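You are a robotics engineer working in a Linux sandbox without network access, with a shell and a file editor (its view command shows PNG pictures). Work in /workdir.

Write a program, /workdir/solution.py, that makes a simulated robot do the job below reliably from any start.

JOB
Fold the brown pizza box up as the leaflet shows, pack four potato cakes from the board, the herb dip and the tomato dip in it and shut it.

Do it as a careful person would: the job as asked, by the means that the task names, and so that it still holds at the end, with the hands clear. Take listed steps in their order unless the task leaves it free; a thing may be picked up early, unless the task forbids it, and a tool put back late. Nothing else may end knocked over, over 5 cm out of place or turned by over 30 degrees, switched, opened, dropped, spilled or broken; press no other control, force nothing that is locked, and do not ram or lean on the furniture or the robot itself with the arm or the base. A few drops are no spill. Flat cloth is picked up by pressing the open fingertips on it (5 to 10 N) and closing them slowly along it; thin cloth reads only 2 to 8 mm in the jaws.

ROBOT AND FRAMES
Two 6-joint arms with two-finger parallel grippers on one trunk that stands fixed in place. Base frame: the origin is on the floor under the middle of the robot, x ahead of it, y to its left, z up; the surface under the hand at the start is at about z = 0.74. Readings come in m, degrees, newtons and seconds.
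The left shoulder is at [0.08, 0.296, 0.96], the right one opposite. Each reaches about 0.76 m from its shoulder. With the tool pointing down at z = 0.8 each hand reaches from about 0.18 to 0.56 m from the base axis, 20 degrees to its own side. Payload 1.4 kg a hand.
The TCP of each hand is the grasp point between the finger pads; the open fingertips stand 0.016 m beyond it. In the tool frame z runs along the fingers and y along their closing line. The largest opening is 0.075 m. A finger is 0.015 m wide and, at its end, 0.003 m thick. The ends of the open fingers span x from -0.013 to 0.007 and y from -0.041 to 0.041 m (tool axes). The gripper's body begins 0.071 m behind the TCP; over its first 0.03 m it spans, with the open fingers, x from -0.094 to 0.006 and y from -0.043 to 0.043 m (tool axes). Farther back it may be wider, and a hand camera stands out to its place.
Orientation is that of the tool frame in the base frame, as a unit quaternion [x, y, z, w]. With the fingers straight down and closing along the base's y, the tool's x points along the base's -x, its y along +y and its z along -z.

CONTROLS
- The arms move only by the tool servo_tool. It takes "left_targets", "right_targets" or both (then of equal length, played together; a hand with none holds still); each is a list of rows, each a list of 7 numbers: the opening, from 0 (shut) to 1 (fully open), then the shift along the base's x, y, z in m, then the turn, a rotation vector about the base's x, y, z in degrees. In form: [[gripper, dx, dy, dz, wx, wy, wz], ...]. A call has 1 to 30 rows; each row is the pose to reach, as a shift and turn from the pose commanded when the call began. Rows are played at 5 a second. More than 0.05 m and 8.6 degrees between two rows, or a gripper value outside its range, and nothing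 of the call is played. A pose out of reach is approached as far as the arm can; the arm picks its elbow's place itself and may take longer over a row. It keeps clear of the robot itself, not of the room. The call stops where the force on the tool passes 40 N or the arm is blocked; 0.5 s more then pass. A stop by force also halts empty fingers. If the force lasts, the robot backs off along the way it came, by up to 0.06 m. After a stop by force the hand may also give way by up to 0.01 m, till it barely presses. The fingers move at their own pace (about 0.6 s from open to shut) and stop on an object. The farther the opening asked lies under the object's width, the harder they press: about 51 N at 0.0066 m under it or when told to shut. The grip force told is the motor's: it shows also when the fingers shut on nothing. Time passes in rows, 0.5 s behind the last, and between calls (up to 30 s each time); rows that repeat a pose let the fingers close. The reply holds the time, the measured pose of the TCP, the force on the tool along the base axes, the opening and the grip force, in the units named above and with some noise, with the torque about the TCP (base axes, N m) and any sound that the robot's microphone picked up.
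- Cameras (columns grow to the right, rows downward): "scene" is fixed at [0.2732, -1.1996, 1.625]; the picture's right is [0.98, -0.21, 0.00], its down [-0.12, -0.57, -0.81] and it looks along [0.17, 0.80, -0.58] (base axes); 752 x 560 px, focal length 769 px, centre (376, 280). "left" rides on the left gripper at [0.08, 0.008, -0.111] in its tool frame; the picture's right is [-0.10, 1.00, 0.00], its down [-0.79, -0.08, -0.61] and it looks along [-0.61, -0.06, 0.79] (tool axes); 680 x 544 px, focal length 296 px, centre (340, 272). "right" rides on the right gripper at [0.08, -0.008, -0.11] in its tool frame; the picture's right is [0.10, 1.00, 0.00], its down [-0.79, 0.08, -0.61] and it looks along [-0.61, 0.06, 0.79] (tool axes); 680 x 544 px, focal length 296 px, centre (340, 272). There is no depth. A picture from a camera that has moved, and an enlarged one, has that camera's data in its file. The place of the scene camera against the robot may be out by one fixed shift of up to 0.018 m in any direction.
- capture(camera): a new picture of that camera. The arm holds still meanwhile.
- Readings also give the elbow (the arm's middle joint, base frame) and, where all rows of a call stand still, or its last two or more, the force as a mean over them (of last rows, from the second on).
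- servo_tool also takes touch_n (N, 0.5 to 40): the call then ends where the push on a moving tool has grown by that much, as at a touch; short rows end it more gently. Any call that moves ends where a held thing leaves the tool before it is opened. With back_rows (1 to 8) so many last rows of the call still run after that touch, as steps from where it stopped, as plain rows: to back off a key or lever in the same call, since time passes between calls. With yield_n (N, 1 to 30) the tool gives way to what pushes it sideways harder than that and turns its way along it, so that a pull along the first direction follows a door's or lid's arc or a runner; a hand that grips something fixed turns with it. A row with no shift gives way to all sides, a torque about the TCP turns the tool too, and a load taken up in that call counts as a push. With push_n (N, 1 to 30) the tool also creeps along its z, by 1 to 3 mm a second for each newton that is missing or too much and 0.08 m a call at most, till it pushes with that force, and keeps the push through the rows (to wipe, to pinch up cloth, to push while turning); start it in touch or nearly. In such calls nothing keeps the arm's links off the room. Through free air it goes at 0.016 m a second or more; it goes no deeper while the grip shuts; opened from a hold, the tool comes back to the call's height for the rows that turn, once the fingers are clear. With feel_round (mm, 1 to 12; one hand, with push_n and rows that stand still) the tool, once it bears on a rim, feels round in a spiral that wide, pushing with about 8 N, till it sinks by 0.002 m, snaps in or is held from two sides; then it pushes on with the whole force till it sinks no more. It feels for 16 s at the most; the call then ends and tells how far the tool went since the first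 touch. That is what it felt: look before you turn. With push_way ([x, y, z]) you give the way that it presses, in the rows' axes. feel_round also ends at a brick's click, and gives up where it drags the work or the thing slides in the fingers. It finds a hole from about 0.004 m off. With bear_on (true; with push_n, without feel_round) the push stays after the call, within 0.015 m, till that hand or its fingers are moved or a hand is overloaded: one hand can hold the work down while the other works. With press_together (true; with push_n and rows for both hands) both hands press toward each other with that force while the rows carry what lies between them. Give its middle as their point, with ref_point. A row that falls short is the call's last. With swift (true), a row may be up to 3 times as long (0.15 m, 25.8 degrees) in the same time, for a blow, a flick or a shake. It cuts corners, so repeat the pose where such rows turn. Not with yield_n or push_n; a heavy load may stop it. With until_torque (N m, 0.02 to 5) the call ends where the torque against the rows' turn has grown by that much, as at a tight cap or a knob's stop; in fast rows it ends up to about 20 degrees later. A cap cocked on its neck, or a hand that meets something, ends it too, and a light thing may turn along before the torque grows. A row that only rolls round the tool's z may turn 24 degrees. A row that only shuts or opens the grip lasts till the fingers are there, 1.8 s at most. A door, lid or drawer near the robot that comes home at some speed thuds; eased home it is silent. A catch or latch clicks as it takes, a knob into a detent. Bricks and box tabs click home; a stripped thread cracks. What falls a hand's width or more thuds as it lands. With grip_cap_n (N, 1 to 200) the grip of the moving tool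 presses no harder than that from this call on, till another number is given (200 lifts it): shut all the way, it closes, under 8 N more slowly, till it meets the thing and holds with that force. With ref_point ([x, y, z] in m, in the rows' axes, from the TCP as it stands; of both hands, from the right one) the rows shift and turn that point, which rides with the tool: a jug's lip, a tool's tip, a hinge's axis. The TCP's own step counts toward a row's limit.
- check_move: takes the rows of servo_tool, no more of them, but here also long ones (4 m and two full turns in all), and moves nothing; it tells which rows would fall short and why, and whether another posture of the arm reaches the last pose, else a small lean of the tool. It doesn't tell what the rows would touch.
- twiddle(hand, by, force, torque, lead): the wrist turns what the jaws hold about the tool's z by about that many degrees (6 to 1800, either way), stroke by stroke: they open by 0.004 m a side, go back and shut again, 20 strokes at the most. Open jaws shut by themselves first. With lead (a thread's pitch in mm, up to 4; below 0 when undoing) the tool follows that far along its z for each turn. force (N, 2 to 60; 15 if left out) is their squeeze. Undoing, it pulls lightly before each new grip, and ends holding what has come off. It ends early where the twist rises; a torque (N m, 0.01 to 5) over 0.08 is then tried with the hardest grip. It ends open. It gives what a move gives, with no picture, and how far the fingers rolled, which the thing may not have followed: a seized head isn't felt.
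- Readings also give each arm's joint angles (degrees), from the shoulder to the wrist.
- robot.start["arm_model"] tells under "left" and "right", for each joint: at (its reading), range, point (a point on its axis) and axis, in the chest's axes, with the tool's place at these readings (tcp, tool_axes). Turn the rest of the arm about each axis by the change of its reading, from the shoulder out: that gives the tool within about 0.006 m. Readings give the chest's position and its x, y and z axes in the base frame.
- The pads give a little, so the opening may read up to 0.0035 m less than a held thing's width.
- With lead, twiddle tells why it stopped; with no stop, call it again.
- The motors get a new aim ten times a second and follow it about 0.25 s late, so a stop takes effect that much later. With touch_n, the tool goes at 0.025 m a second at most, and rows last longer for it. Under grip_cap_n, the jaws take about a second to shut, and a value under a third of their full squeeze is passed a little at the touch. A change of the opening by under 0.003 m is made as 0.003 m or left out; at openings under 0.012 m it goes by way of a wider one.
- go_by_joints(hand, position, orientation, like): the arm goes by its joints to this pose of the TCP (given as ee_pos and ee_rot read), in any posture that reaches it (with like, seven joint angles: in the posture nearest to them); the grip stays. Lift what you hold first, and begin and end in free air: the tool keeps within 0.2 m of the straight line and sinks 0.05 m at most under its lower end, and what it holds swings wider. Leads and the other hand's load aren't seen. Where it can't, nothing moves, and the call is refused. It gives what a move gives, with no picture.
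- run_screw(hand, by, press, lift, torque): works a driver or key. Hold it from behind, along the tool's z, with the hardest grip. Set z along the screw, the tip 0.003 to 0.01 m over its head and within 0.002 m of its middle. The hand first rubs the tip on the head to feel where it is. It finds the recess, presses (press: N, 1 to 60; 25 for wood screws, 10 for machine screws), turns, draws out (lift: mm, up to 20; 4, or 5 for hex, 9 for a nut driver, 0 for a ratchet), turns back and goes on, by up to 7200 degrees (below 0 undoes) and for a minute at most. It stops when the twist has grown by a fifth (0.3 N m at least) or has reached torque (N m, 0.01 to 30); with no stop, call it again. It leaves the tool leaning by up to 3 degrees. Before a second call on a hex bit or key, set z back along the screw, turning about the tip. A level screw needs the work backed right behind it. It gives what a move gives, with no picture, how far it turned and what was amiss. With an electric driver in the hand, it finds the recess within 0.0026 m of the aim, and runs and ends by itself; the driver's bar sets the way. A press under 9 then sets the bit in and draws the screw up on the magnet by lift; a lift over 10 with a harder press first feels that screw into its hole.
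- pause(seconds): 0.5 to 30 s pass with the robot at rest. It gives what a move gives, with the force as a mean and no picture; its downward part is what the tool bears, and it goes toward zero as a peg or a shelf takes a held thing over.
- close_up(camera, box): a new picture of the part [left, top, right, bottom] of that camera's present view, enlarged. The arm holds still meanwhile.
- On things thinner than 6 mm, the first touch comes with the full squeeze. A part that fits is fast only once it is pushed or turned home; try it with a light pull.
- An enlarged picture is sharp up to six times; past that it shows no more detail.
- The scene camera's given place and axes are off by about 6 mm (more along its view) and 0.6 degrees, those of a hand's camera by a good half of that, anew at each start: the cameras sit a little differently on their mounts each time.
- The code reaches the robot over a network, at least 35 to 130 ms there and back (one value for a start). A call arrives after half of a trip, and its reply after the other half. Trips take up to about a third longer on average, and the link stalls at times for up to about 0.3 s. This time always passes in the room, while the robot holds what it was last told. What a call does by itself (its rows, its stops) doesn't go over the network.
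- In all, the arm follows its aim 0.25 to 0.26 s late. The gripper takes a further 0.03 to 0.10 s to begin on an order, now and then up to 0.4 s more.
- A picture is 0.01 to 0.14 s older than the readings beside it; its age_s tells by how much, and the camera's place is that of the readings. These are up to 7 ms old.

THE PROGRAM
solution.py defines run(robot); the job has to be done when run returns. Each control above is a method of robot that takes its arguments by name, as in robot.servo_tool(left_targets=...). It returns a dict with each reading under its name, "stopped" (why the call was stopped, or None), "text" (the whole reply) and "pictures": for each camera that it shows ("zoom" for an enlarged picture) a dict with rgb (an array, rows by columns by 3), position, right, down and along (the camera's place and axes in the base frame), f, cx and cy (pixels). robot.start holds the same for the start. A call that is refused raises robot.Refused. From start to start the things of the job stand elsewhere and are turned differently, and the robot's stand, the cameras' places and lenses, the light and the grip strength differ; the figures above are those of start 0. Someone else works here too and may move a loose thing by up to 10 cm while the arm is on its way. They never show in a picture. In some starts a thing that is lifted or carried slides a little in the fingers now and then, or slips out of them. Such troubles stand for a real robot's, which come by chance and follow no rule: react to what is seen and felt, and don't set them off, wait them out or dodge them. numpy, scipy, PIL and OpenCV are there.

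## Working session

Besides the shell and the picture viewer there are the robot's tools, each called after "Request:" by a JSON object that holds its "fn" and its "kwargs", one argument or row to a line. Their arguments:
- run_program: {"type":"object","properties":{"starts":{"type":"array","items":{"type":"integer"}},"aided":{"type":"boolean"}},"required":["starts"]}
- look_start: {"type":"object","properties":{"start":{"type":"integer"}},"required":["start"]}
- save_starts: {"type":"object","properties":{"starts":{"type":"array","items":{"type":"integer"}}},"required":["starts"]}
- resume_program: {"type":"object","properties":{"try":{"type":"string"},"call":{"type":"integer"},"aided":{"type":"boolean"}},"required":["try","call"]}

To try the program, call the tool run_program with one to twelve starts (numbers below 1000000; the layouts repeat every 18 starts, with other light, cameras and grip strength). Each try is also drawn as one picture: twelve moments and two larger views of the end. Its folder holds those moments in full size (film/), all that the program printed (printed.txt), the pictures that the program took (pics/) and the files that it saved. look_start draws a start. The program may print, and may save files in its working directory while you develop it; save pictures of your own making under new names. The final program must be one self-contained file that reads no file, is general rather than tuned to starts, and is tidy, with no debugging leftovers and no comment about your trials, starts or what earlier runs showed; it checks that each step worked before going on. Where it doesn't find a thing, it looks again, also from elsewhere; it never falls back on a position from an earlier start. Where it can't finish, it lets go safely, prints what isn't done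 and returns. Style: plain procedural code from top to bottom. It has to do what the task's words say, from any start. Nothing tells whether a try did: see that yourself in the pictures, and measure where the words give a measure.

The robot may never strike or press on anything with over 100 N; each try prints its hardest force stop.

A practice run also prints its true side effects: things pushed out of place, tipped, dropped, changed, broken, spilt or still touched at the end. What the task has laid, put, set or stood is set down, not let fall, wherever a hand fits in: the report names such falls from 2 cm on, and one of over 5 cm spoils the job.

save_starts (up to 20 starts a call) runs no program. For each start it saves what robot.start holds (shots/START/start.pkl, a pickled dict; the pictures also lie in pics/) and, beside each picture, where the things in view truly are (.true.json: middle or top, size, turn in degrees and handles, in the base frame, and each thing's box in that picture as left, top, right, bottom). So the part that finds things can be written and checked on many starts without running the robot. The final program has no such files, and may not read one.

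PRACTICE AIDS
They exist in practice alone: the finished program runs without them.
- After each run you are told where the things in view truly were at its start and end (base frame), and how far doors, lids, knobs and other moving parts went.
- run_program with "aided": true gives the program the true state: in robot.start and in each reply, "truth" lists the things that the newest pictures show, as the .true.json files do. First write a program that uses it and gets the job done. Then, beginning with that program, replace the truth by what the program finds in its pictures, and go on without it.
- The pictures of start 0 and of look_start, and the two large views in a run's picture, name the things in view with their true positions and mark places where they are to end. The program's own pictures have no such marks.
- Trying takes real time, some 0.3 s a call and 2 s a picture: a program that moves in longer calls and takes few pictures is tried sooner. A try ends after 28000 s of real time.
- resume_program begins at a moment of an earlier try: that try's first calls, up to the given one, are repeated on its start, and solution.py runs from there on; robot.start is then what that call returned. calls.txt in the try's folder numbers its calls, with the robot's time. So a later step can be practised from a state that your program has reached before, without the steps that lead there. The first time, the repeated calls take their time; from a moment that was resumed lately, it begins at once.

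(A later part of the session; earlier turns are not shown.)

View /tmp/a.png

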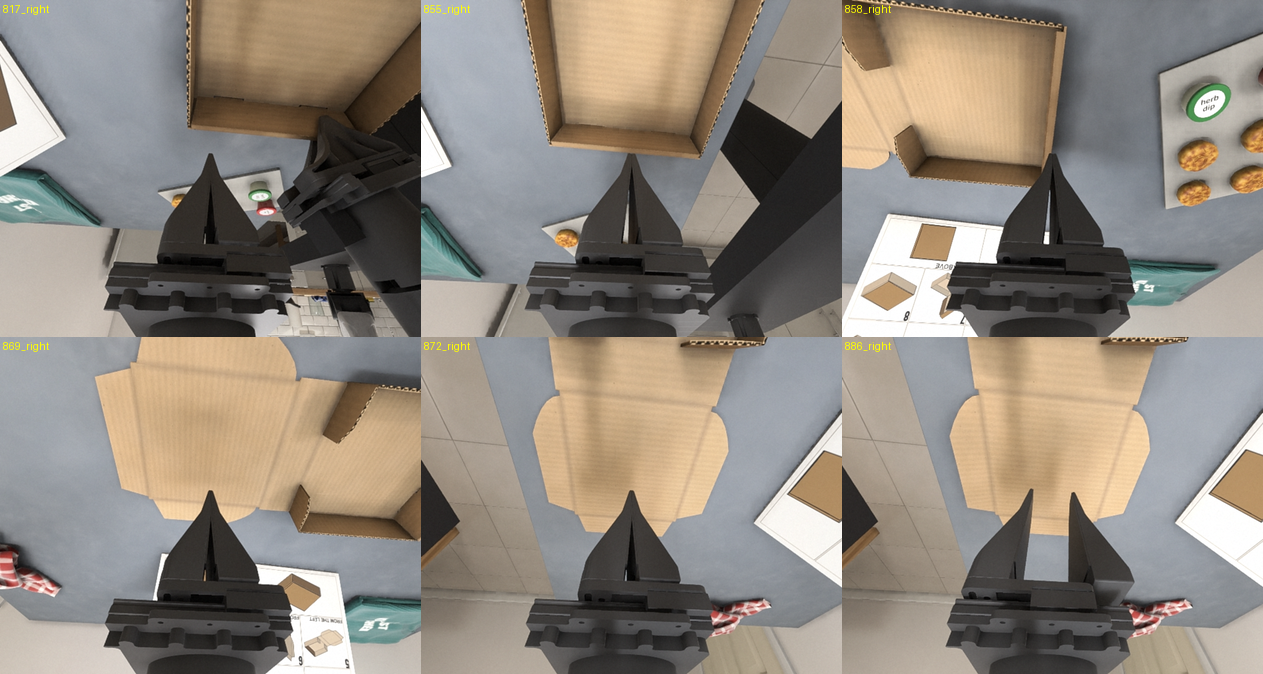

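```bash
cd /workdir && ls && cat final.sh && wc -l solution.py core.py see.py look.py fold.py front.py lid.py pack.py main.py && cat front.py
```

```text
L.pkl
LAY.pkl
capmap.py
core.py
dev.py
e0.py
e1.py
e10.py
e11.py
e12.py
e13.py
e14.py
e15.py
e16.py
e17.py
e18.py
e19.py
e2.py
e20.py
e21.py
e22.py
e23.py
e24.py
e25.py
e26.py
e27.py
e28.py
e3.py
e4.py
e5.py
e6.py
e7.py
e8.py
e9.py
ends.py
final.sh
fold.py
front.py
gs.py
held.py
held2.py
last.sh
lg.sh
lg2.sh
lid.py
look.py
lr.sh
main.py
mk.sh
mke12.sh
moved.py
offc.py
old
pack.py
pics
pr.sh
runs
see.py
sheet.py
shots
solution.py
start0
t10.py
t11.py
t12.py
t13.py
t14.py
t15.py
t16.py
t17.py
t18.py
t19.py
t20.py
t21.py
t22.py
t23.py
t24.py
t25.py
t26.py
t27.py
t28.py
t29.py
t4.py
t5.py
t5b.py
t9.py
tools.py
v
#!/bin/bash
cat core.py see.py look.py fold.py front.py lid.py pack.py main.py | grep -v '#DEV' > solution.py
python - <<'P'
import ast,builtins,collections
src=open('solution.py').read();t=ast.parse(src)
top=set()
for n in t.body:
    if isinstance(n,(ast.FunctionDef,ast.ClassDef)): top.add(n.name)
    elif isinstance(n,ast.Assign): top|={x.id for g in n.targets for x in ast.walk(g) if isinstance(x,ast.Name)}
    elif isinstance(n,(ast.Import,ast.ImportFrom)): top|={(a.asname or a.name) for a in n.names}
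loads=collections.Counter(x.id for x in ast.walk(t) if isinstance(x,ast.Name) and isinstance(x.ctx,ast.Load))
print('unused top:',[n for n in top if not loads[n] and n!='run'])
for f in t.body:
    if isinstance(f,ast.FunctionDef):
        st={x.id for x in ast.walk(f) if isinstance(x,ast.Name) and isinstance(x.ctx,ast.Store)}|{x.arg for x in ast.walk(f) if isinstance(x,ast.arg)}|{x.name for x in ast.walk(f) if isinstance(x,(ast.FunctionDef,ast.ExceptHandler)) and x is not f and x.name}
        ld={x.id for x in ast.walk(f) if isinstance(x,ast.Name) and isinstance(x.ctx,ast.Load)}
        if st-ld-{'_','attempt'}: print(f.name,'unused',st-ld-{'_','attempt'})
        if ld-st-top-set(dir(builtins)): print(f.name,'UNDEFINED',ld-st-top-set(dir(builtins)))
        sh={n for n in st&top}
        if sh: print(f.name,'shadows',sh)
print(len(src.splitlines()),'lines, longest',max(map(len,src.splitlines())))
P
python - <<'P'
import ast,collections
t=ast.parse(open('solution.py').read())
c=collections.Counter([n.name for n in t.body if isinstance(n,(ast.FunctionDef,ast.ClassDef))]+[x.id for n in t.body if isinstance(n,ast.Assign) for g in n.targets for x in ast.walk(g) if isinstance(x,ast.Name) and isinstance(x.ctx,ast.Store)])
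print('DUPLICATES',[k for k,v in c.items() if v>1])
P
  1601 solution.py
   318 core.py
   358 see.py
    98 look.py
   285 fold.py
   171 front.py
   128 lid.py
   214 pack.py
    76 main.py
  3249 total


# ---------------------------------------------------------------- the front wall

FRONT = ['front wall', 'wall top', 'inner wall']
# Stages of the roll: the front wall's angle, the inner wall's angle to it, how far out on it the fingertip bears,
# the hand's tilt and the jaws' spare width.
ROLL = [(64, 30, .035, 50, .03), (78, 40, .032, 52, .025), (82, 60, .037, 52, .01), (84, 72, .037, 44, .006),
        (85, 84, .033, 36, .005), (85, 96, .032, 28, .004), (86, 108, .032, 20, .004), (87, 120, .035, 12, .004),
        (88, 132, .039, 6, .004), (89, 146, .04, 2, .003), (90, 160, .039, 0, .002)]


def hold_down(h, spot, press):
    R = easier(h, spot, hand_turn(W.box.B[:, 1] * (1 if h == 'left' else -1), 1, 0, 22))
    reach_over(h, spot, R, .002, height=.1)
    move(h, way(spot + UP * .015, R, 0), way(n=1), way(spot + UP * .003, n=2), way(push=-press * UP, n=4))


def front_pose(point, tilt, w=0, push=(0, 0), x=.055, slant=22):
    """The left hand with its inner fingertip at this point (outward, up) from the front crease."""
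    out = -W.box.B[:, 1]
    return way(on_box(x, -.1015 - point[0], HALF + point[1]), hand_turn(out, 1, slant, -tilt), w / .075,
               push[0] * out + push[1] * UP, ref=tip(w / .075, -1), step=.012)


def along_and_off(angle):
    """Directions (outward, up) along a panel that is raised so far, and away from its outer face."""
    a = np.radians(angle)
    return np.array([np.cos(a), np.sin(a)]), np.array([np.sin(a), -np.cos(a)])


def roll_pose(wall, curl, reach, tilt, spare, gap=0, press=0):
    """The left hand with its inner fingertip on the inner wall, or a gap off it, and the outer one behind the front wall."""
    (front, behind), (top, _), (inner, off) = map(along_and_off, wall + np.array([0, np.interp(curl, (0, 125, 180), (0, 22, 60)), curl]))
    point = .051 * front + .0069 * top + reach * inner + off * (HALF + .003 * max(0, np.cos(np.radians(tilt - wall - curl))))
    w = np.clip((HALF - point @ behind) / np.sin(np.radians(wall + tilt)) + spare, 0, .068)
    return front_pose(point + gap * off, tilt, w, press * (inner * .7 * (115 < curl < 150) - off))


def scoop_front():
    """While the right hand holds the box down, the left lifts the front wall by the inner wall, then gets under it and stands it up."""
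    def pose(angle, press):
        along, off = along_and_off(angle)
        return front_pose(.04 * along + .004 * off, 45, push=-press * off)

    start, curl = front_pose((.122, .01), 42), W.box.angle['wall top'] + W.box.angle['inner wall']
    hold_down('right', on_box(.035, .025), 15)
    reach_over('left', start.at, start.R, 0, start.ref, .08)
    move('left', start, way(n=2), front_pose((.09, .012), 42, push=(-1, .5)), grip_cap_n=40)
    if W.box.angle['front wall'] < 15:
        for wall in (12, 25, 38, 50):
            move('left', roll_pose(wall, max(48, curl + 18), .025, 45, -.1, press=3.5), way(n=1))
            rp(f'lift{wall} e{sq((W.box.B.T@(true_pose("left")[0]-W.arm["left"].p)*1000).round().astype(int))}', 'left')  #DEV
            trim('left', .6)
        trim('left', 0)
        move('left', roll_pose(25, curl, .03, 45, -.1), front_pose((.1, .03), 42), front_pose((.085, .006), 42))
    move('left', front_pose((.065, .005), 43, push=(-.5, 0)), way(n=1), front_pose((.04, .006), 45, push=(-1, 0)), way(n=1))
    rp('under', 'left')  #DEV
    if (fingertip('left') - on_box(0, -.1015)) @ W.box.B[:, 1] < -.049:
        raise Hitch('the fingers did not get under the front wall')
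    for angle in (30, 50, 68, 80, 87, 87):
        move('left', pose(angle, 4), way(n=1))
        rp(f'scoop{angle} e{sq((W.box.B.T@(true_pose("left")[0]-W.arm["left"].p)*1000).round().astype(int))}', 'left')  #DEV
        trim('left', .6)
    trim('left', 0)
    move('left', pose(65, 1), pose(45, 0), front_pose((.06, .03), 45), front_pose((.085, .05), 45), front_pose((.11, .11), 45))


def stand_front(wall):
    """Push the front wall upright with the outer finger, so that an inner wall that is curled already passes over the ears."""
    def pose(angle, gap=0, back=0, press=0):
        tilt = np.interp(angle, (55, 85), (50, 40))
        (along, off), (across, behind) = along_and_off(angle), along_and_off(180 - tilt)
        return front_pose(.036 * along + (.002 + gap) * off + .075 * across + back * behind, tilt, .075, -press * off)

    start = pose(wall, .008, .05)
    reach_over('left', start.at, start.R, .075, start.ref, .04)
    move('left', start, way(n=2), pose(wall, .006), grip_cap_n=40)
    for angle in (65, 76, 85):
        move('left', pose(angle, press=3), way(n=1))
        rp(f'stand{angle}', 'left')  #DEV
        trim('left', .6)


def roll_front():
    """The left hand rolls the inner wall over the ears and pinches it to the front wall; the right holds the box, then presses the rim."""
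    wall, curl = W.box.angle['front wall'], min(88, W.box.angle['wall top'] + W.box.angle['inner wall'])
    stages = [(w, max(c, curl + 4), *rest) for w, c, *rest in ROLL if (c > 90 if curl > 65 else w > min(wall, 80))]
    hold_down('right', on_box(.035, .025), 15)
    if curl > 65:
        stand_front(wall)
    else:
        start = roll_pose(wall, curl, .036, 50, .04, .018)
        reach_over('left', start.at, start.R, start.g * .075, start.ref, .06)
        move('left', start, way(n=2), grip_cap_n=40)
    for stage in stages:
        move('left', roll_pose(*stage, press=np.clip(1.5 + (stage[1] - curl) / 14, 0, 6)), way(n=1))
        if stage[1]>60: rp(f'roll{stage[:2]} e{sq((W.box.B.T@(true_pose("left")[0]-W.arm["left"].p)*1000).round().astype(int))}', 'left')  #DEV
        if stage[1] < 150:
            trim('left', .6)
    trim('left', 0)
    move('left', front_pose((-.003, .021), 0, 0, (0, -3)), way(n=16), grip_cap_n=35)
    rp('pinch', 'left')  #DEV
    if not .005 < width('left') < .02:
        raise Hitch('the inner wall is caught')
    find_rim(-.075)
    press_rim(-.075)


def find_rim(x):
    """Bring the right hand over the pinched wall and find its rim anew, as the box has given way a little."""
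    h, inward = 'right', W.box.B[:, 1]
    R = max((tool(lean(-inward, 18), roll * W.box.B[:, 0]) for roll in (1, -1)), key=lambda R: R[:, 0] @ inward)
    move(h, way(push=0 * UP, n=3), way(W.arm[h].p + UP * .07))
    travel(h, on_box(x, -.085, .105), R, 0)
    pinched = reshaped(W.box, {**dict.fromkeys(NAMES[1:7], 88), **dict(zip(FRONT, (90, 60, 120)))})
    found = fit([develop(take_view(h))], pinched, [.001, .003], np.r_[.008, .008, 3, [1.5] * 14], (20, 10, 5, 2.5))
    W.box = reshaped(found.box, W.box.angle)
    seen(found, ())  #DEV


def press_rim(x):
    """The right hand presses the tabs on the floor; the left, closing, slides them over their slots and, opening, lets them sink in."""
    h, clicks, spot = 'right', W.clicks, on_box(x, -.096, .058)
    move(h, way(spot + UP * .015), way(n=2))
    for press in (23, 26, 28, 30):
        move('left', way(g=.015 / .075, n=4))
        rp('opened', 'left')  #DEV
        move(h, way(spot, n=2), way(push=-5 * UP, n=2), way(push=-press * UP, n=3), way(n=2))
        rp('p15', h)  #DEV
        move('left', way(g=0, n=8), grip_cap_n=35)
        rp('closed', 'left')  #DEV
        with suppress(Hitch):
            move(h, way(push=-(press + 3) * UP, n=2), way(n=1))
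        rp('more', h)  #DEV
        move('left', way(g=.015 / .075, n=6))
        rp('opened', 'left')  #DEV
        move(h, way(push=0 * UP, n=5), way(spot + UP * .008))
        rp('off', h)  #DEV
        if W.clicks > clicks:
            break
    make_way()
    move('left', way(g=1, n=6))


def raise_front(x, y):
    for attempt in range(6):
        if W.box.angle['front wall'] > 34 - 2 * attempt:
            return
        place_box(x, y, -.1)
        try_to(scoop_front)
        W.box.angle['front wall'] = 45
        park('left')
        observe(-.13, FRONT[::2])
    raise Failed('the front wall does not stay up')


def latch_front(x, y):
    """Roll the inner wall in till the front wall stands by itself, which it does only with the tabs in their slots."""
    for attempt in range(7):
        if W.box.angle['front wall'] > 82:
            W.box.angle.update({**dict.fromkeys(NAMES[1:7], 89), **dict(zip(FRONT, (90, 80, 100)))})
            W.latched = True
            return
        place_box(x, y, -.1, .01)
        clicks = W.clicks
        try_to(roll_front)
        W.box.angle.update(zip(FRONT, (90, 80, 100) if W.clicks > clicks else (50, 25, 70)))
        park('left')
        observe(-.1, FRONT[:1] if W.clicks > clicks else FRONT)
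    raise Failed('the front wall does not click home')
```

```bash
cd /workdir && cat pack.py && cat main.py
```

```text
# ---------------------------------------------------------------- packing

BOARD, FLOOR = TABLE + .008, TABLE + .003
ORDERED = {'cake': 4, 'herb dip': 1, 'tomato dip': 1}
# How far the jaws are asked to shut on a thing, how hard they may press it, and how high they carry it over a wall.
# A cake is soft enough for the opening alone to set the squeeze, which is gentler than any cap on the force.
CAKE, DIP = Bag(jaws=.0445, squeeze=200, hop=.078), Bag(jaws=.0415, squeeze=7, hop=.086)
HANDLING = {'cake': CAKE, 'herb dip': DIP, 'tomato dip': DIP}
# Places in the box, filled from the back to the front.
SLOTS = [(x, y) for y in (.056, .002, -.052) for x in (-.032, .04)]


def packing_place():
    """Where the box is clear of the board and of the table's edge, with all of its floor in the left hand's reach."""
    for x in np.arange(.39, .325, -.01):
        aside = [(f.at[1], max(0, abs(f.at[0] - x) - .1)) for f in W.food if not is_inside(f.at)]
        y = min([-.085] + [food - .103 - np.sqrt(.068 ** 2 - gap ** 2) for food, gap in aside if gap < .068])
        if radius('left', np.array([x + .032, y - .056, 0])) < .585 or x < W.edge + .06:
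            break
    return x, y


def in_box(point):
    return W.box.B.T @ (point - W.box.c)


def is_inside(point):
    return abs(in_box(point)[:2]).max() < .095


def wall_gap(point):
    x, y, _ = in_box(point)
    return abs(max(abs(x), -y) - .1)


def food_in(view, least_steep=.6):
    return [f for floor in (BOARD, FLOOR) for f in find_food(view, floor, least_steep) if is_inside(f.at) == (floor == FLOOR)]


def slot_of(item):
    """The place that the item has been set down in; one that has only fallen there does not count."""
    return next((slot for slot in W.filled if np.linalg.norm(in_box(item.at)[:2] - slot) < .016), None)


def take_stock():
    """Look for the food in the box and round it, from more places as long as some is missing."""
    found, put_in = [], [Bag(kind=f.kind, at=f.at, worth=0) for f in W.food if is_inside(f.at)]
    stations = [(on_box(0, -.09), -90), (on_box(.1, -.02), 0), ((.3, .16), 0), ((.46, .26), -90), ((.42, .3), 0),
                ((.45, .03), 0), ((.25, .3), -90), ((.3, .05), 45), ((.45, .15), 45)]
    for k, (spot, facing) in enumerate(stations):
        found += food_in(look_down('left', np.r_[spot[:2], TABLE], rot(UP, facing)[:, 0]))
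        W.food = [f for kind, count in ORDERED.items() for f in [f for f in merge_food(found + put_in) if f.kind == kind][:count]]
        if k and sum(f.worth > 0 for f in W.food) == len(SLOTS):
            break
    print('stock', k, *[f'{f.kind[0]}{sq((in_box(f.at)[:2] * 1000).round().astype(int))}:{f.worth*100:.0f}' for f in W.food]);save()  #DEV
    if len(W.food) < len(SLOTS):
        raise Failed('some of the food is not found')


def slant_for(point):
    """How far the left hand has to lean outward to reach the point with its elbow still well bent; a stretched arm is unsteady."""
    return np.clip((radius('left', point) - .464 + .14 * (point[2] - TABLE)) / .0042, 12, 46)


def over(point, height, bearing, slant, **more):
    """The left hand above the point, pointing towards the bearing with its camera side down."""
    point = point + UP * height
    return way(point, posture(bearing, max(slant, slant_for(point)), bearing), **more)


def holds(item):
    return W.arm['left'].g == HANDLING[item.kind].jaws / .075 and gripping('left') and width('left') < .056


def ways_in(item):
    """How clear of the box and its neighbours the open fingers get round the item, and from which bearing; the clearest first."""
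    def gap(bearing):
        goal, (ahead, across, _) = over(item.at, .007, bearing, 0), rot(UP, bearing).T
        if room('left', goal.at, goal.R) < 1:
            return -1
        fingers = [item.at + side * across * .039 for side in (-1, 1)]
        at_rim = [p - ahead * .05 * np.tan(np.radians(slant_for(item.at))) for p in fingers]
        walls = [wall_gap(p) * (1 if is_inside(p) == is_inside(item.at) else -1) - .02 for p in fingers + at_rim]
        return min(.014, *walls, *(np.linalg.norm((f.at - p)[:2]) - .025 for f in W.food if f is not item for p in fingers))

    bearings = [*heading(item.at - W.arm['left'].foot) + np.array([0, 15, -15, 30, -30, 45, -45, 60, -60, 75, -75]), heading(W.box.B[:, 1])]
    return sorted(((gap(bearing), bearing) for bearing in bearings), key=lambda option: -option[0])


def free_bearing(item, slant):
    """The clearest bearing for taking the item at which the arm keeps off the robot's body, with room to spare."""
    for gap, bearing in ways_in(item):
        goal = over(item.at - unit(item.at * [1, 1, 0]) * .015, 0, bearing, slant)
        print('  try', round(gap * 1000), round(bearing), round(slant), item.at[:2]) if LOUD[0] else 0  #DEV
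        if gap > -1 and room('left', goal.at, goal.R) > 1 and allowed('left', travel_rows('left', goal.at, goal.R, 1)):
            return bearing
    raise Hitch(f'the {item.kind} cannot be reached')


def lower_round(item, bearing, slant):
    """Lower the open fingers beside the item's middle, aiming off against the arm's miss; a grip on its edge would crush it."""
    aim = item.at
    move('left', over(aim, .04, bearing, slant))
    for height, within in ((.025, 0), (.007, .004), (.007, .004), (.007, .005), (.007, .007)):
        move('left', over(aim, height, bearing, slant, step=.009), way(n=2))
        miss = fingertip('left') - item.at - UP * height
        print('  miss', sq((rot(UP, bearing).T @ miss * 1000).round().astype(int))) if height < .01 and abs(miss).max() > .0035 else 0  #DEV
        if abs(miss[2]) < within and np.linalg.norm(miss[:2]) < within + .003:
            return
        aim = aim - .6 * miss
    raise Hitch(f'the fingers do not get round the {item.kind}')


def pick(item, bearing, slant):
    """Look at the item from above and from close by, and take it gently. In the box the front wall may hide it from there."""
    inside, ahead, handling = is_inside(item.at), rot(UP, bearing)[:, 0], HANDLING[item.kind]
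    for height, within, doubt in [(.1, .016, 1)] if inside else [(.1, .04, 0), (.04, .016, np.interp(slant, (20, 32), (0, 1)))]:
        goal = over(item.at, height, bearing, slant, g=.87 if inside else 1)
        if height > .05:
            travel('left', goal.at, goal.R, goal.g)
        else:
            move('left', goal, way(n=2))
        view = develop(take_view('left'))
        seen_here = [f for f in food_in(view, .3) if f.kind == item.kind and np.linalg.norm((f.at - item.at)[:2]) < within]
        food_seen(view, item, seen_here)  #DEV
        if seen_here:
            item.at = seen_here[0].at - doubt * ahead * ((seen_here[0].at - item.at) @ ahead)  # a flat view misjudges distance
        elif not inside:
            raise Hitch(f'the {item.kind} is not where it was')
    if not inside and cv2.pointPolygonTest(W.board, item.at[:2].tolist(), True) < -.035:
        item.at[2] = FLOOR
    lower_round(item, bearing, slant)
    move('left', way(g=handling.jaws / .075, n=9), grip_cap_n=handling.squeeze)
    print(f"g{item.kind[0]}{width('left')*1000:.1f}/{W.reply['left_finger_force']}")  #DEV
    if not holds(item):
        raise Hitch(f'the {item.kind} is not in the fingers')


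def low_way(item, point, bearing):
    """The way for the held item to this point: low, so that a slip does it no harm, and higher only where it crosses a wall."""
    a = W.arm['left']
    start, facing, slant = a.p + a.R @ tip(), heading(a.R[:, 2]), np.degrees(np.arccos(-a.R[2, 2]))
    count = int(max(np.linalg.norm((point - start)[:2]) / .024, abs(wrap(bearing - facing)) / 6)) + 2
    stops = zip(np.linspace(np.r_[start[:2], TABLE], np.r_[point[:2], TABLE], count), np.linspace(facing, facing + wrap(bearing - facing), count))
    heights = HANDLING[item.kind].hop, .053
    return [over(p, np.interp(wall_gap(p), (.045, .06), heights), b, slant, step=.04 if k else .016, turn=8) for k, (p, b) in enumerate(stops)]


def bring(item, *ways):
    move('left', *ways, holding=True)
    print(f" c{width('left')*1000:.1f}/{W.reply['left_finger_force']}")  #DEV
    if not holds(item):
        raise Hitch(f'the {item.kind} has slipped from the fingers')


def set_down(item, point, bearing, slant, beyond=0):
    """Bring the held item in so far beyond the point, lower it a little short of it, slide it there and let it go."""
    entry, short = (point + rot(UP, bearing)[:, 0] * d for d in (beyond, -.007))
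    bring(item, *low_way(item, entry, bearing), over(entry, .044, bearing, slant, step=.012), over(short, .04, bearing, slant, step=.01))
    bring(item, over(short, .024, bearing, slant, step=.012))
    move('left', over(short, .013, bearing, slant, step=.012), way(n=1), holding=True)
    move('left', over(point, .008, bearing, slant, n=3), way(n=2), holding=True)
    rp('down', 'left')  #DEV
    held()  #DEV
    move('left', way(g=(width('left') + .011) / .075, n=4), over(point, .1, bearing, slant, step=.018), way(g=1, n=3))


def transfer(item, slot):
    target, place_bearing = on_box(*slot, FLOOR - TABLE), heading(W.box.B[:, 1]) + 18
    pick_slant = max(slant_for(item.at), 0 if is_inside(item.at) else slant_for(target))
    pick_bearing = free_bearing(item, pick_slant)
    tipping, beyond = (16, .014) if slot in SLOTS[-2:] else (8, 0)  # the front row has to get past the front wall's rim
    pick(item, pick_bearing, pick_slant)
    try:
        set_down(item, target, place_bearing, max(slant_for(target), pick_slant - tipping), beyond)
    except Hitch:
        if holds(item):
            set_down(item, item.at, pick_bearing, pick_slant)
        raise
    item.at = target
    W.filled.add(slot)
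    view = develop(take_view('left'))
    found = fit_box([view], W.box, (), .008, 0)
    seen(found, ())  #DEV
    if found.share < .55 or np.linalg.norm(found.box.c - W.box.c) > .015:
        raise Hitch('the box has been moved')
    placed = [f for f in food_in(view) if f.kind == item.kind and slot_of(f) == slot]
    food_seen(view, item, placed)  #DEV
    if not placed:
        raise Hitch(f'the {item.kind} is not in its place')
    item.at = placed[0].at


def pack():
    fresh, hitches = False, 0
    for attempt in range(20):
        if not fresh:
            observe(0, ['lid'], 'left')
            take_stock()
            if np.linalg.norm(W.box.c[:2] - W.packing_place) > .02 or abs(wrap(W.box.yaw - 181)) > 6:
                place_box(*np.minimum(W.packing_place, packing_place()), .1, .008)
                park('right')
                take_stock()
        loose = [f for f in W.food if slot_of(f) is None]
        if not loose and not fresh:
            return
        if loose:
            slot = next(s for s in SLOTS if s not in map(slot_of, W.food))
            loose.sort(key=lambda f: -1 if is_inside(f.at) else radius('left', f.at) - 30 * ways_in(f)[0][0])
        fresh = bool(loose) and try_to(transfer, loose[0 if is_inside(loose[0].at) else hitches // 2 % len(loose)], slot)
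        hitches = 0 if fresh else hitches + 1
    raise Failed('the food cannot be packed')


# ---------------------------------------------------------------- the job

def clear_of_food(y, distance):
    """This y for the box's middle, or one that keeps it so far from all the food."""
    return min([y] + [f.at[1] - distance for f in W.food])


def fold_sides():
    """Stand the sides up. The inner wall is given a slight lift first, for the fingers to get under it later."""
    y = clear_of_food(-.28, .305)
    raise_flap('inner wall', y, 22, 18)
    for name in ('near side', 'far side'):
        raise_flap(name, y, 80.5, 74)


def fold_ears():
    for name in ('far front ear', 'far back ear', 'near front ear', 'near back ear'):
        fold_ear(name, clear_of_food(-.28, .305))


def fold_front():
    x = max(.39, W.edge + .06)
    raise_front(x, clear_of_food(-.28, .305))
    latch_front(x, clear_of_food(-.2, .22))


def fold_lid():
    """Turn the wings and the flap in while the table still backs the lid, then raise the back wall."""
    y = clear_of_food(-.09, .178)
    for name, goal, least in (('near wing', 89, 85), ('far wing', 89, 85), ('flap', 44, 40)):
        raise_flap(name, y, goal, least)
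    mark('wings')  #DEV
    raise_lid(*W.packing_place)


def look_round():
    survey()
    gauge();print('edge',round(W.edge,3))  #DEV
    take_stock()
    W.board = cv2.convexHull(np.float32([f.at[:2] for f in W.food]))
    W.packing_place = packing_place()


STEPS = {'finding the box and the food': look_round, 'folding the sides up': fold_sides, 'folding the ears in': fold_ears,
         'folding the front wall': fold_front, 'folding the lid': fold_lid, 'packing': pack, 'shutting the box': shut_lid}


def carry_out(step):
    """Give a step three tries, looking at the box anew in between."""
    for attempt in range(3):
        if try_to(step):
            return
        if step is not look_round:
            try_to(observe, -.1, (), 'left')
    raise Failed('the arms are hindered')


def run(robot):
    set_up(robot)
    to_do = list(STEPS)
    del to_do[:begin(robot)]  #DEV
    try:
        while to_do:
            carry_out(STEPS[to_do[0]])
            W.done = len(STEPS) - len(to_do) + 1;mark(to_do[0])  #DEV
            to_do.pop(0)
        print('The box is folded, packed and shut.')
    except (Failed, robot.Refused) as reason:
        say('FAILED', reason)  #DEV
        print(f'Not done: {", ".join(to_do)} ({reason}).')
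    with suppress(robot.Refused):
        let_go()
        for h in HANDS:
            try_to(park, h)
```

```bash
cd /workdir && cat core.py && cat capmap.py sheet.py ends.py && ls runs/158_start135 && cat runs/158_start135/printed.txt | head -50
```

```text
"""Fold the pizza box, pack four potato cakes and the two dips in it, and shut it.

The box is modelled as hinged panels, and that model is fitted to the hand cameras' pictures after every fold.
The arms are soft, so each planned row is commanded with allowances for friction, sag and the push that is wanted.
"""
import re
from contextlib import suppress
from types import SimpleNamespace as Bag

import cv2
import numpy as np
from scipy.ndimage import map_coordinates
from scipy.optimize import least_squares
from scipy.spatial.transform import Rotation as Rot

HANDS = ('left', 'right')
UP = np.array([0, 0, 1.])
USED = [0, 1, 3, 4, 5, 6]  # of the seven joint readings, the third never changes
FRICTION = np.array([.35, 1.2, .9, .75, .75, .75])  # degrees by which a joint trails its command
STIFFNESS = np.radians([80, 80, 80, 10, 10, 10])  # N m a degree
SAG = np.array([0, 0, 0, 5.7, 6.9, 0])  # degrees a metre of the hand's lever, between command and reading
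DROOP = np.array([0, 0, 0, 4.3, 3.1, 3.1])  # the same, between reading and link
TABLE = .74
W = Bag()  # what is known of the robot and the things


class Failed(Exception):
    """The job cannot be finished."""


class Hitch(Failed):
    """A move was refused or cut short; the step may be tried again."""


# ---------------------------------------------------------------- geometry

def unit(v):
    v = np.asarray(v, float)
    return v / np.linalg.norm(v)


def heading(v):
    return np.degrees(np.arctan2(v[1], v[0]))


def wrap(angle):
    return (angle + 180) % 360 - 180


def rot(axis, deg):
    x, y, z = unit(axis)
    K = np.array([[0, -z, y], [z, 0, -x], [-y, x, 0]])
    return np.eye(3) + np.sin(np.radians(deg)) * K + (1 - np.cos(np.radians(deg))) * K @ K


def rotvec(R):
    return Rot.from_matrix(R).as_rotvec()


def lean(towards, deg):
    return unit(towards) * np.sin(np.radians(deg)) - UP * np.cos(np.radians(deg))


def tool(z, y):
    z = unit(z)
    y = unit(y - z * (y @ z))
    return np.column_stack([np.cross(y, z), y, z])


def tip(opening=0, finger=0):
    """In the tool's axes, the end of one finger (-1 or 1) or the point between both."""
    return np.array([0, finger * opening * .0375, .016])


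# ---------------------------------------------------------------- the arms

def weight_levers(p, R, axes, points):
    return (axes * np.cross(p + R @ [-.04, 0, -.09] - points, -UP)).sum(1)


def forward(model, q, droop=True):
    """Tool position and axes, joint axes and points on them, at these joint readings."""
    if droop and model.droop.any():
        q = q + model.droop * weight_levers(*forward(model, q, False))
    R, t, axes, points = np.eye(3), np.zeros(3), [], []
    for axis, point, angle in zip(model.axes, model.points, q - model.zero):
        axes.append(R @ axis)
        points.append(R @ point + t)
        Q = rot(axis, angle)
        t, R = t + R @ (point - Q @ point), R @ Q
    return R @ model.tcp + t, R @ model.tool, np.array(axes), np.array(points)


def inverse(model, p, R, q, steps=40, slack=0):
    for _ in range(steps):
        p0, R0, axes, points = forward(model, q)
        e = np.r_[p - p0, .2 * rotvec(R @ R0.T)]
        if np.abs(e).max() < 2e-5:
            break
        J = np.vstack([np.cross(axes, p0 - points).T, .2 * axes.T])
        dq = np.degrees(np.linalg.solve(J.T @ J + 1e-5 * np.eye(6), J.T @ e))
        q = np.clip(q + dq * min(1, 25 / np.abs(dq).max()), model.limits[:, 0] - slack, model.limits[:, 1] + slack)
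    return q, np.linalg.norm(e)


def corrected(model, errors):
    """The arm as it truly is, given the errors of its six joints' zeros and the shift and tilt of its foot."""
    Q, foot = Rot.from_rotvec([*errors[9:11], 0]).as_matrix(), np.r_[model.points[0, :2], TABLE]
    points = (np.vstack([model.points, model.tcp]) - foot) @ Q.T + foot + errors[6:9]
    return Bag(zero=model.zero - errors[:6], axes=model.axes @ Q.T, points=points[:6], tcp=points[6],
               tool=Q @ model.tool, limits=model.limits, droop=DROOP)


def read_pose(h):
    return np.array(W.reply[h + '_ee_pos']), Rot.from_quat(W.reply[h + '_ee_rot']).as_matrix()


def read_joints(h):
    return inverse(W.arm[h].told, *read_pose(h), np.array(W.reply[h + '_joint angles'])[USED], slack=10)[0]


def true_pose(h):
    return forward(W.arm[h].true, read_joints(h))[:2]


def fingertip(h, finger=0):
    p, R = true_pose(h)
    return p + R @ tip(width(h) / .075, finger)


def width(h):
    return W.reply[h + '_gripper_width']


def gripping(h):
    """Whether the fingers press on something. The reading of a light grip wavers, so a low one is taken again."""
    for _ in range(2):
        if W.reply[h + '_finger_force'] < .35:
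            print(f" low{width(h)*1000:.1f}/{W.reply[h + '_finger_force']}")  #DEV
            W.reply = W.robot.pause(seconds=.5)
    return W.reply[h + '_finger_force'] > .35


def adopt(h):
    """Plan on from where the arm really is."""
    a = W.arm[h]
    a.q, a.slip, a.trim, a.push = read_joints(h), np.zeros(6), np.zeros(6), np.zeros(3)
    a.p, a.R = true_pose(h)


def regain(h):
    """After a stop, or where the arm is not as planned, the commanded pose is only roughly known; in free air, command a known one."""
    a = W.arm[h]
    if a.lost:
        joints, a.lost = list(W.reply[h + '_joint angles']), False
        with suppress(W.robot.Refused):
            W.reply = W.robot.go_by_joints(hand=h, position=a.sent[0].tolist(),
                                           orientation=Rot.from_matrix(a.sent[1]).as_quat().tolist(), like=joints)


def set_up(robot):
    W.robot, W.reply, W.arm, W.food, W.filled, W.clicks, W.latched = robot, robot.start, {}, [], set(), 0, False
    for h in HANDS:
        m, chest = robot.start['arm_model'][h], np.array([0, 0, .96])
        told = Bag(zero=np.array(m['at'])[USED], points=np.array(m['point'])[USED] + chest, axes=np.array([unit(m['axis'][j]) for j in USED]),
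                   limits=np.array(m['range'])[USED], tcp=np.array(m['tcp']) + chest,
                   tool=Rot.from_matrix(np.array(m['tool_axes']).T).as_matrix(), droop=np.zeros(6))
        W.arm[h] = Bag(told=told, true=told, foot=told.points[0], mount=np.zeros(6), g=min(1, width(h) / .075), sent=read_pose(h), lost=False)
        adopt(h)
        (p, R), (camera_p, camera_R) = read_pose(h), picture_pose(robot.start['pictures'][h])
        W.arm[h].camera_p, W.arm[h].camera_R = R.T @ (camera_p - p), R.T @ camera_R


# ---------------------------------------------------------------- moving

def way(at=None, R=None, g=None, push=None, lever=0, ref=None, n=1, step=.025, turn=5):
    """A waypoint: the tool's point ref goes to at, with axes R and opening g, in n rows or more, and pushes with this force at that lever."""
    return Bag(at=at, R=R, g=g, push=push, lever=lever, ref=tip() if ref is None else ref, n=n, step=step, turn=turn)


def between(p0, R0, p1, R1, n):
    w = rotvec(R1 @ R0.T)
    return [(p0 + (p1 - p0) * k / n, Rot.from_rotvec(w * k / n).as_matrix() @ R0) for k in range(1, n + 1)]


def row_count(p0, R0, p1, R1, step, turn):
    return int(np.ceil(max(np.linalg.norm(p1 - p0) / step, np.degrees(np.linalg.norm(rotvec(R1 @ R0.T))) / turn, 1e-9)))


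def plan(h, ways):
    a = W.arm[h]
    p, R, g, push, q, rows = a.p, a.R, a.g, a.push, a.q, []
    for w in ways:
        start = p + R @ w.ref
        goal, R1 = start if w.at is None else np.asarray(w.at, float), R if w.R is None else w.R
        push1 = push if w.push is None else np.asarray(w.push, float)
        g = g if w.g is None else w.g
        n = max(w.n, row_count(start, R, goal, R1, w.step, w.turn))
        for k, (point, Rk) in enumerate(between(start, R, goal, R1, n), 1):
            p = point - Rk @ w.ref
            q, miss = inverse(a.true, p, Rk, q)
            rows.append(Bag(p=p, R=Rk, q=q, g=g, push=push + (push1 - push) * k / n, point=point + w.lever, miss=miss))
        R, push = R1, push1
    return rows


def command(h, row):
    """The pose to ask for so that the arm truly comes to the planned row."""
    a = W.arm[h]
    a.slip = np.clip(a.slip + (row.q - a.q) / (.08 + .08 * np.linalg.norm(row.push)), -1, 1)
    a.q, a.p, a.R, a.g, a.push = row.q, row.p, row.R, row.g, row.push
    p, R, axes, points = forward(a.true, row.q, False)
    load = (axes * np.cross(row.point - points, row.push)).sum(1) / STIFFNESS
    sag = SAG * weight_levers(p, R, axes, points) + [0, .1, .1, 0, 0, 0]
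    return forward(a.told, np.clip(row.q + a.trim + a.slip * FRICTION - sag + load, a.told.limits[:, 0] + .2, a.told.limits[:, 1] - .2))[:2]


def play(h, planned, holding=False, **options):
    """Send the planned rows, once the robot has confirmed that it can follow them."""
    a, last, rows, origin = W.arm[h], W.arm[h].sent, [], []
    for k, row in enumerate(planned):
        goal = command(h, row)
        poses = between(*last, *goal, row_count(*last, *goal, .048, 8.3))
        rows += [(*pose, row.g) for pose in poses]
        origin += [k] * len(poses)
        last = goal
    done = 0
    while done < len(rows):
        targets = np.array([[g, *(p - a.sent[0]), *np.degrees(rotvec(R @ a.sent[1].T))] for p, R, g in rows[done:done + 30]])
        count = np.argmax(np.r_[np.linalg.norm(targets[:, 4:], axis=1), 180] > 150)
        call = {h + '_targets': targets[:count].tolist()}
        verdict = W.robot.check_move(**call)['text']
        if 'short' in verdict:
            adopt(h)
            raise Hitch(verdict)
        W.reply = W.robot.servo_tool(**call, **options)
        a.sent = rows[done + count - 1][:2]
        W.clicks += 'click' in W.reply['text']
        trace()  #DEV
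        fell_short = 'out of reach' in W.reply['text'] and not re.search(r': row 1 \(.*posture; short by 0.0 m', W.reply['text'])
        if W.reply['stopped'] or fell_short:
            reason = W.reply['stopped'] or 'a move fell short'
            for hand in HANDS:
                adopt(hand)
                W.arm[hand].sent, W.arm[hand].lost = read_pose(hand), True
            slipped = re.search(r'stopped in row (\d+).*left the tool', W.reply['text'])
            if slipped and (not holding or gripping(h)):  # nothing is lost, so go on from that row
                return play(h, planned[origin[min(done + int(slipped[1]), len(rows) - 1)]:], holding, **options)
            raise Hitch(reason)
        done += count


def allowed(h, rows):
    """Whether the robot would follow these planned rows; nothing moves."""
    a, kept = W.arm[h], dict(vars(W.arm[h]))
    poses = [command(h, row) for row in rows][::-(len(rows) // 30 + 1)][::-1]
    vars(a).update(kept)
    targets = [[rows[-1].g, *(p - a.sent[0]), *np.degrees(rotvec(R @ a.sent[1].T))] for p, R in poses]
    return max(r.miss for r in rows) < .002 and 'short' not in W.robot.check_move(**{h + '_targets': targets})['text']


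def move(h, *ways, **options):
    rows = plan(h, ways)
    if max(r.miss for r in rows) > .006:
        raise Hitch(f'a move is too far for the {h} hand')
    play(h, rows, **options)


def trim(h, gain=1):
    """Lean the command against whatever keeps the arm off its planned pose; a gain of 0 takes that back."""
    a, q = W.arm[h], read_joints(h)
    a.trim, a.q = a.trim + gain * (a.q - q) if gain else np.zeros(6), q


def solve(h, point, R, ref=None):
    """Joint angles that put the tool's point ref at point, and how far they miss."""
    p = point - R @ (tip() if ref is None else ref)
    a = W.arm[h]
    bearing, sense = heading(p - .17 * R[:, 2] - a.foot), np.sign(a.told.axes[0, 2])
    roll = heading(tool(R[:, 2], rot(UP, bearing)[:, 1]).T @ R[:, 0])
    return inverse(a.true, p, R, np.array([sense * bearing, 35, 100, 25, 90, sense * np.clip(roll, -115, 115)]))


def easier(h, point, R):
    """R or R rolled by half a turn, whichever leaves the wrist more room."""
    options = [R, R @ np.diag([-1., -1, 1])]
    cost = [miss * 1e4 + abs(q[5]) for q, miss in (solve(h, point, o) for o in options)]
    return options[int(np.argmin(cost))]


def room(h, point, R, ref=None):
    """Degrees left to the nearest joint limit at this pose; negative where it is out of reach."""
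    q, miss = solve(h, point, R, ref)
    limits = W.arm[h].told.limits
    return -miss * 500 if miss > .0005 else min((q - limits[:, 0]).min(), (limits[:, 1] - q).min())


def travel_rows(h, point, R, g=None, ref=None):
    a = W.arm[h]
    goal, miss = solve(h, point, R, ref)
    if miss > .002:
        raise Hitch(f'the {h} hand cannot reach {np.round(point, 3)}')
    start = a.q
    n = int(np.abs(goal - start).max() / 6) + 1
    rows = []
    for k in range(1, n + 1):
        q = start + (goal - start) * k / n
        p, Rk = forward(a.true, q)[:2]
        rows.append(Bag(p=p, R=Rk, q=q, g=a.g if g is None else g, push=np.zeros(3), point=p, miss=0))
    return rows + rows[-1:] * 2


def travel(h, point, R, g=None, ref=None):
    """Go through free air, evenly in all joints."""
    regain(h)
    play(h, travel_rows(h, point, R, g, ref))
    W.arm[h].lost = abs(read_joints(h) - W.arm[h].q).max() > 1.5
    regain(h)
import sys,glob,os,re
d=sys.argv[1]
caps=[(int(l.split()[0]),float(l.split()[1])) for l in open(d+'/calls.txt') if l.split()[3] in('capture','close_up')]
pics=sorted([p for p in glob.glob(d+'/pics/*.png') if not os.path.basename(p).startswith('000')],key=lambda p:int(os.path.basename(p).split('_')[0]))
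assert len(caps)==len(pics),(len(caps),len(pics))
lo,hi=int(sys.argv[2]),int(sys.argv[3])
print(' '.join(p for (n,t),p in zip(caps,pics) if lo<=n<=hi))
print([(n,int(t)) for n,t in caps if lo<=n<=hi],file=sys.stderr)
import sys,glob
from PIL import Image,ImageDraw
# usage: sheet.py out cols scale files...
out,cols,sc=sys.argv[1],int(sys.argv[2]),float(sys.argv[3]);fs=sys.argv[4:]
ims=[Image.open(f).convert('RGB') for f in fs]
w=int(max(i.width for i in ims)*sc);h=int(max(i.height for i in ims)*sc)
W=Image.new('RGB',(w*cols,h*((len(ims)+cols-1)//cols)))
for k,(i,f) in enumerate(zip(ims,fs)):
    i=i.resize((int(i.width*sc),int(i.height*sc)),Image.LANCZOS);ImageDraw.Draw(i).text((3,3),f.split('/')[-1][:-4],fill=(255,255,0))
    W.paste(i,((k%cols)*w,(k//cols)*h))
W.save(out)
import sys,glob,re,json,cv2,numpy as np
run=sys.argv[1];rows=[[],[]]
for d in sorted(glob.glob(f'runs/{run}_start*')):
    P=sorted(glob.glob(d+'/pics/*_left.png'),key=lambda f:int(f.split('/')[-1].split('_')[0]))
    num=lambda f:int(f.split('/')[-1].split('_')[0])
    gaps=[k for k in range(len(P)-1) if num(P[k+1])-num(P[k])>20]
    k=[g for g in gaps if num(P[g])>num(P[-1])-130]
    k=k[0] if k else gaps[-1]
    def tile(f,t):
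        im=cv2.resize(cv2.imread(f)[:400,40:640],(390,260),interpolation=cv2.INTER_AREA);cv2.putText(im,t,(3,16),0,.55,(0,255,255),2);return im
    s=d.split('start')[1]
    rows[0].append(tile(P[k],f'{s} {num(P[k])}'))
    rows[1]+=[tile(P[-2],f'{s} {num(P[-2])}'),tile(P[-1],f'{s} {num(P[-1])}')]
for name,T in zip(('in','shut'),rows):
    T+=[T[0]*0]*(-len(T)%4)
    cv2.imwrite(f'/tmp/{name}.png',np.vstack([np.hstack(T[i:i+4]) for i in range(0,len(T),4)]))
calls.txt
film
film.png
pics
printed.txt
solution.py
The box is folded, packed and shut.
```

```bash
cd /workdir && tail -n 420 runs/158_start135/calls.txt | cut -c1-200 | head -5; wc -l runs/158_start135/calls.txt; grep -n -i "stop\|left the\|sound\|click" runs/158_start135/calls.txt | cut -c1-220 | tail -40
```

```text
841 1219.3 s check_move
842 1223.3 s servo_tool
843 1223.4 s capture
844 1224.1 s check_move
845 1229.1 s servo_tool
1260 runs/158_start135/calls.txt
```

View /workdir/runs/158_start135/film.png

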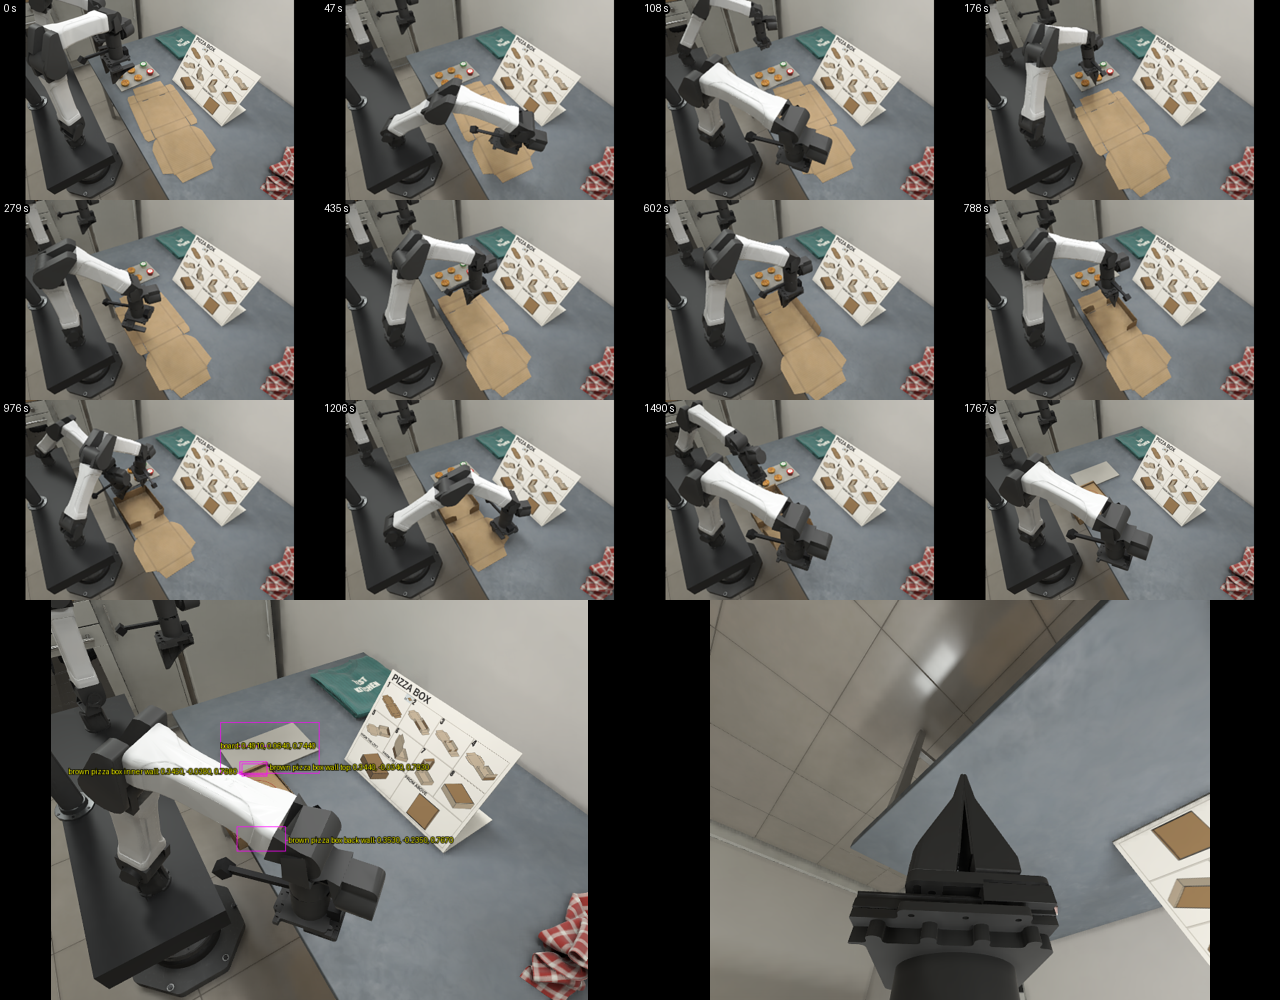

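```bash
cd /workdir && python capmap.py runs/158_start135 940 1260 > /tmp/l.txt; cat /tmp/l.txt | tr ' ' '\n' | wc -l; cat /tmp/l.txt | tr ' ' '\n' | sed 's/.*pics.//' | tr '\n' ' '
```

```text
40
1000_right.png 1013_right.png 1016_right.png 1030_right.png 1033_right.png 1062_left.png 1065_left.png 1071_left.png 1074_left.png 1077_left.png 1080_left.png 1083_left.png 1086_left.png 1089_left.png 1093_left.png 1096_left.png 1117_left.png 1122_left.png 1125_left.png 1149_left.png 1154_left.png 1157_left.png 1176_left.png 1180_left.png 1183_left.png 1204_left.png 1209_left.png 1212_left.png 1235_left.png 1240_left.png 1243_left.png 1262_left.png 1265_left.png 1268_left.png 1271_left.png 1274_left.png 1277_left.png 1280_left.png 1316_left.png 1319_left.png [(941, 1374), (954, 1395), (957, 1400), (970, 1421), (973, 1425), (1002, 1480), (1005, 1485), (1010, 1490), (1013, 1494), (1016, 1499), (1019, 1503), (1022, 1507), (1025, 1511), (1028, 1515), (1032, 1519), (1035, 1521), (1056, 1541), (1061, 1546), (1064, 1548), (1087, 1569), (1092, 1574), (1095, 1576), (1114, 1595), (1118, 1598), (1121, 1600), (1142, 1619), (1147, 1625), (1150, 1627), (1173, 1651), (1177, 1655), (1180, 1657), (1199, 1678), (1202, 1684), (1205, 1688), (1208, 1692), (1211, 1696), (1214, 1698), (1217, 1703), (1252, 1753), (1255, 1757)]
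```

```bash
cd /workdir && cd runs/158_start135/pics && python /workdir/sheet.py /tmp/a.png 4 .6 1062_left.png 1065_left.png 1071_left.png 1074_left.png 1077_left.png 1080_left.png 1083_left.png 1086_left.png 1089_left.png 1093_left.png 1096_left.png 1117_left.png && python /workdir/sheet.py /tmp/b.png 4 .6 1122_left.png 1125_left.png 1149_left.png 1154_left.png 1157_left.png 1176_left.png 1180_left.png 1183_left.png 1204_left.png 1209_left.png 1212_left.png 1235_left.png 1240_left.png 1243_left.png 1262_left.png 1271_left.png
```

```text
(no output)
```

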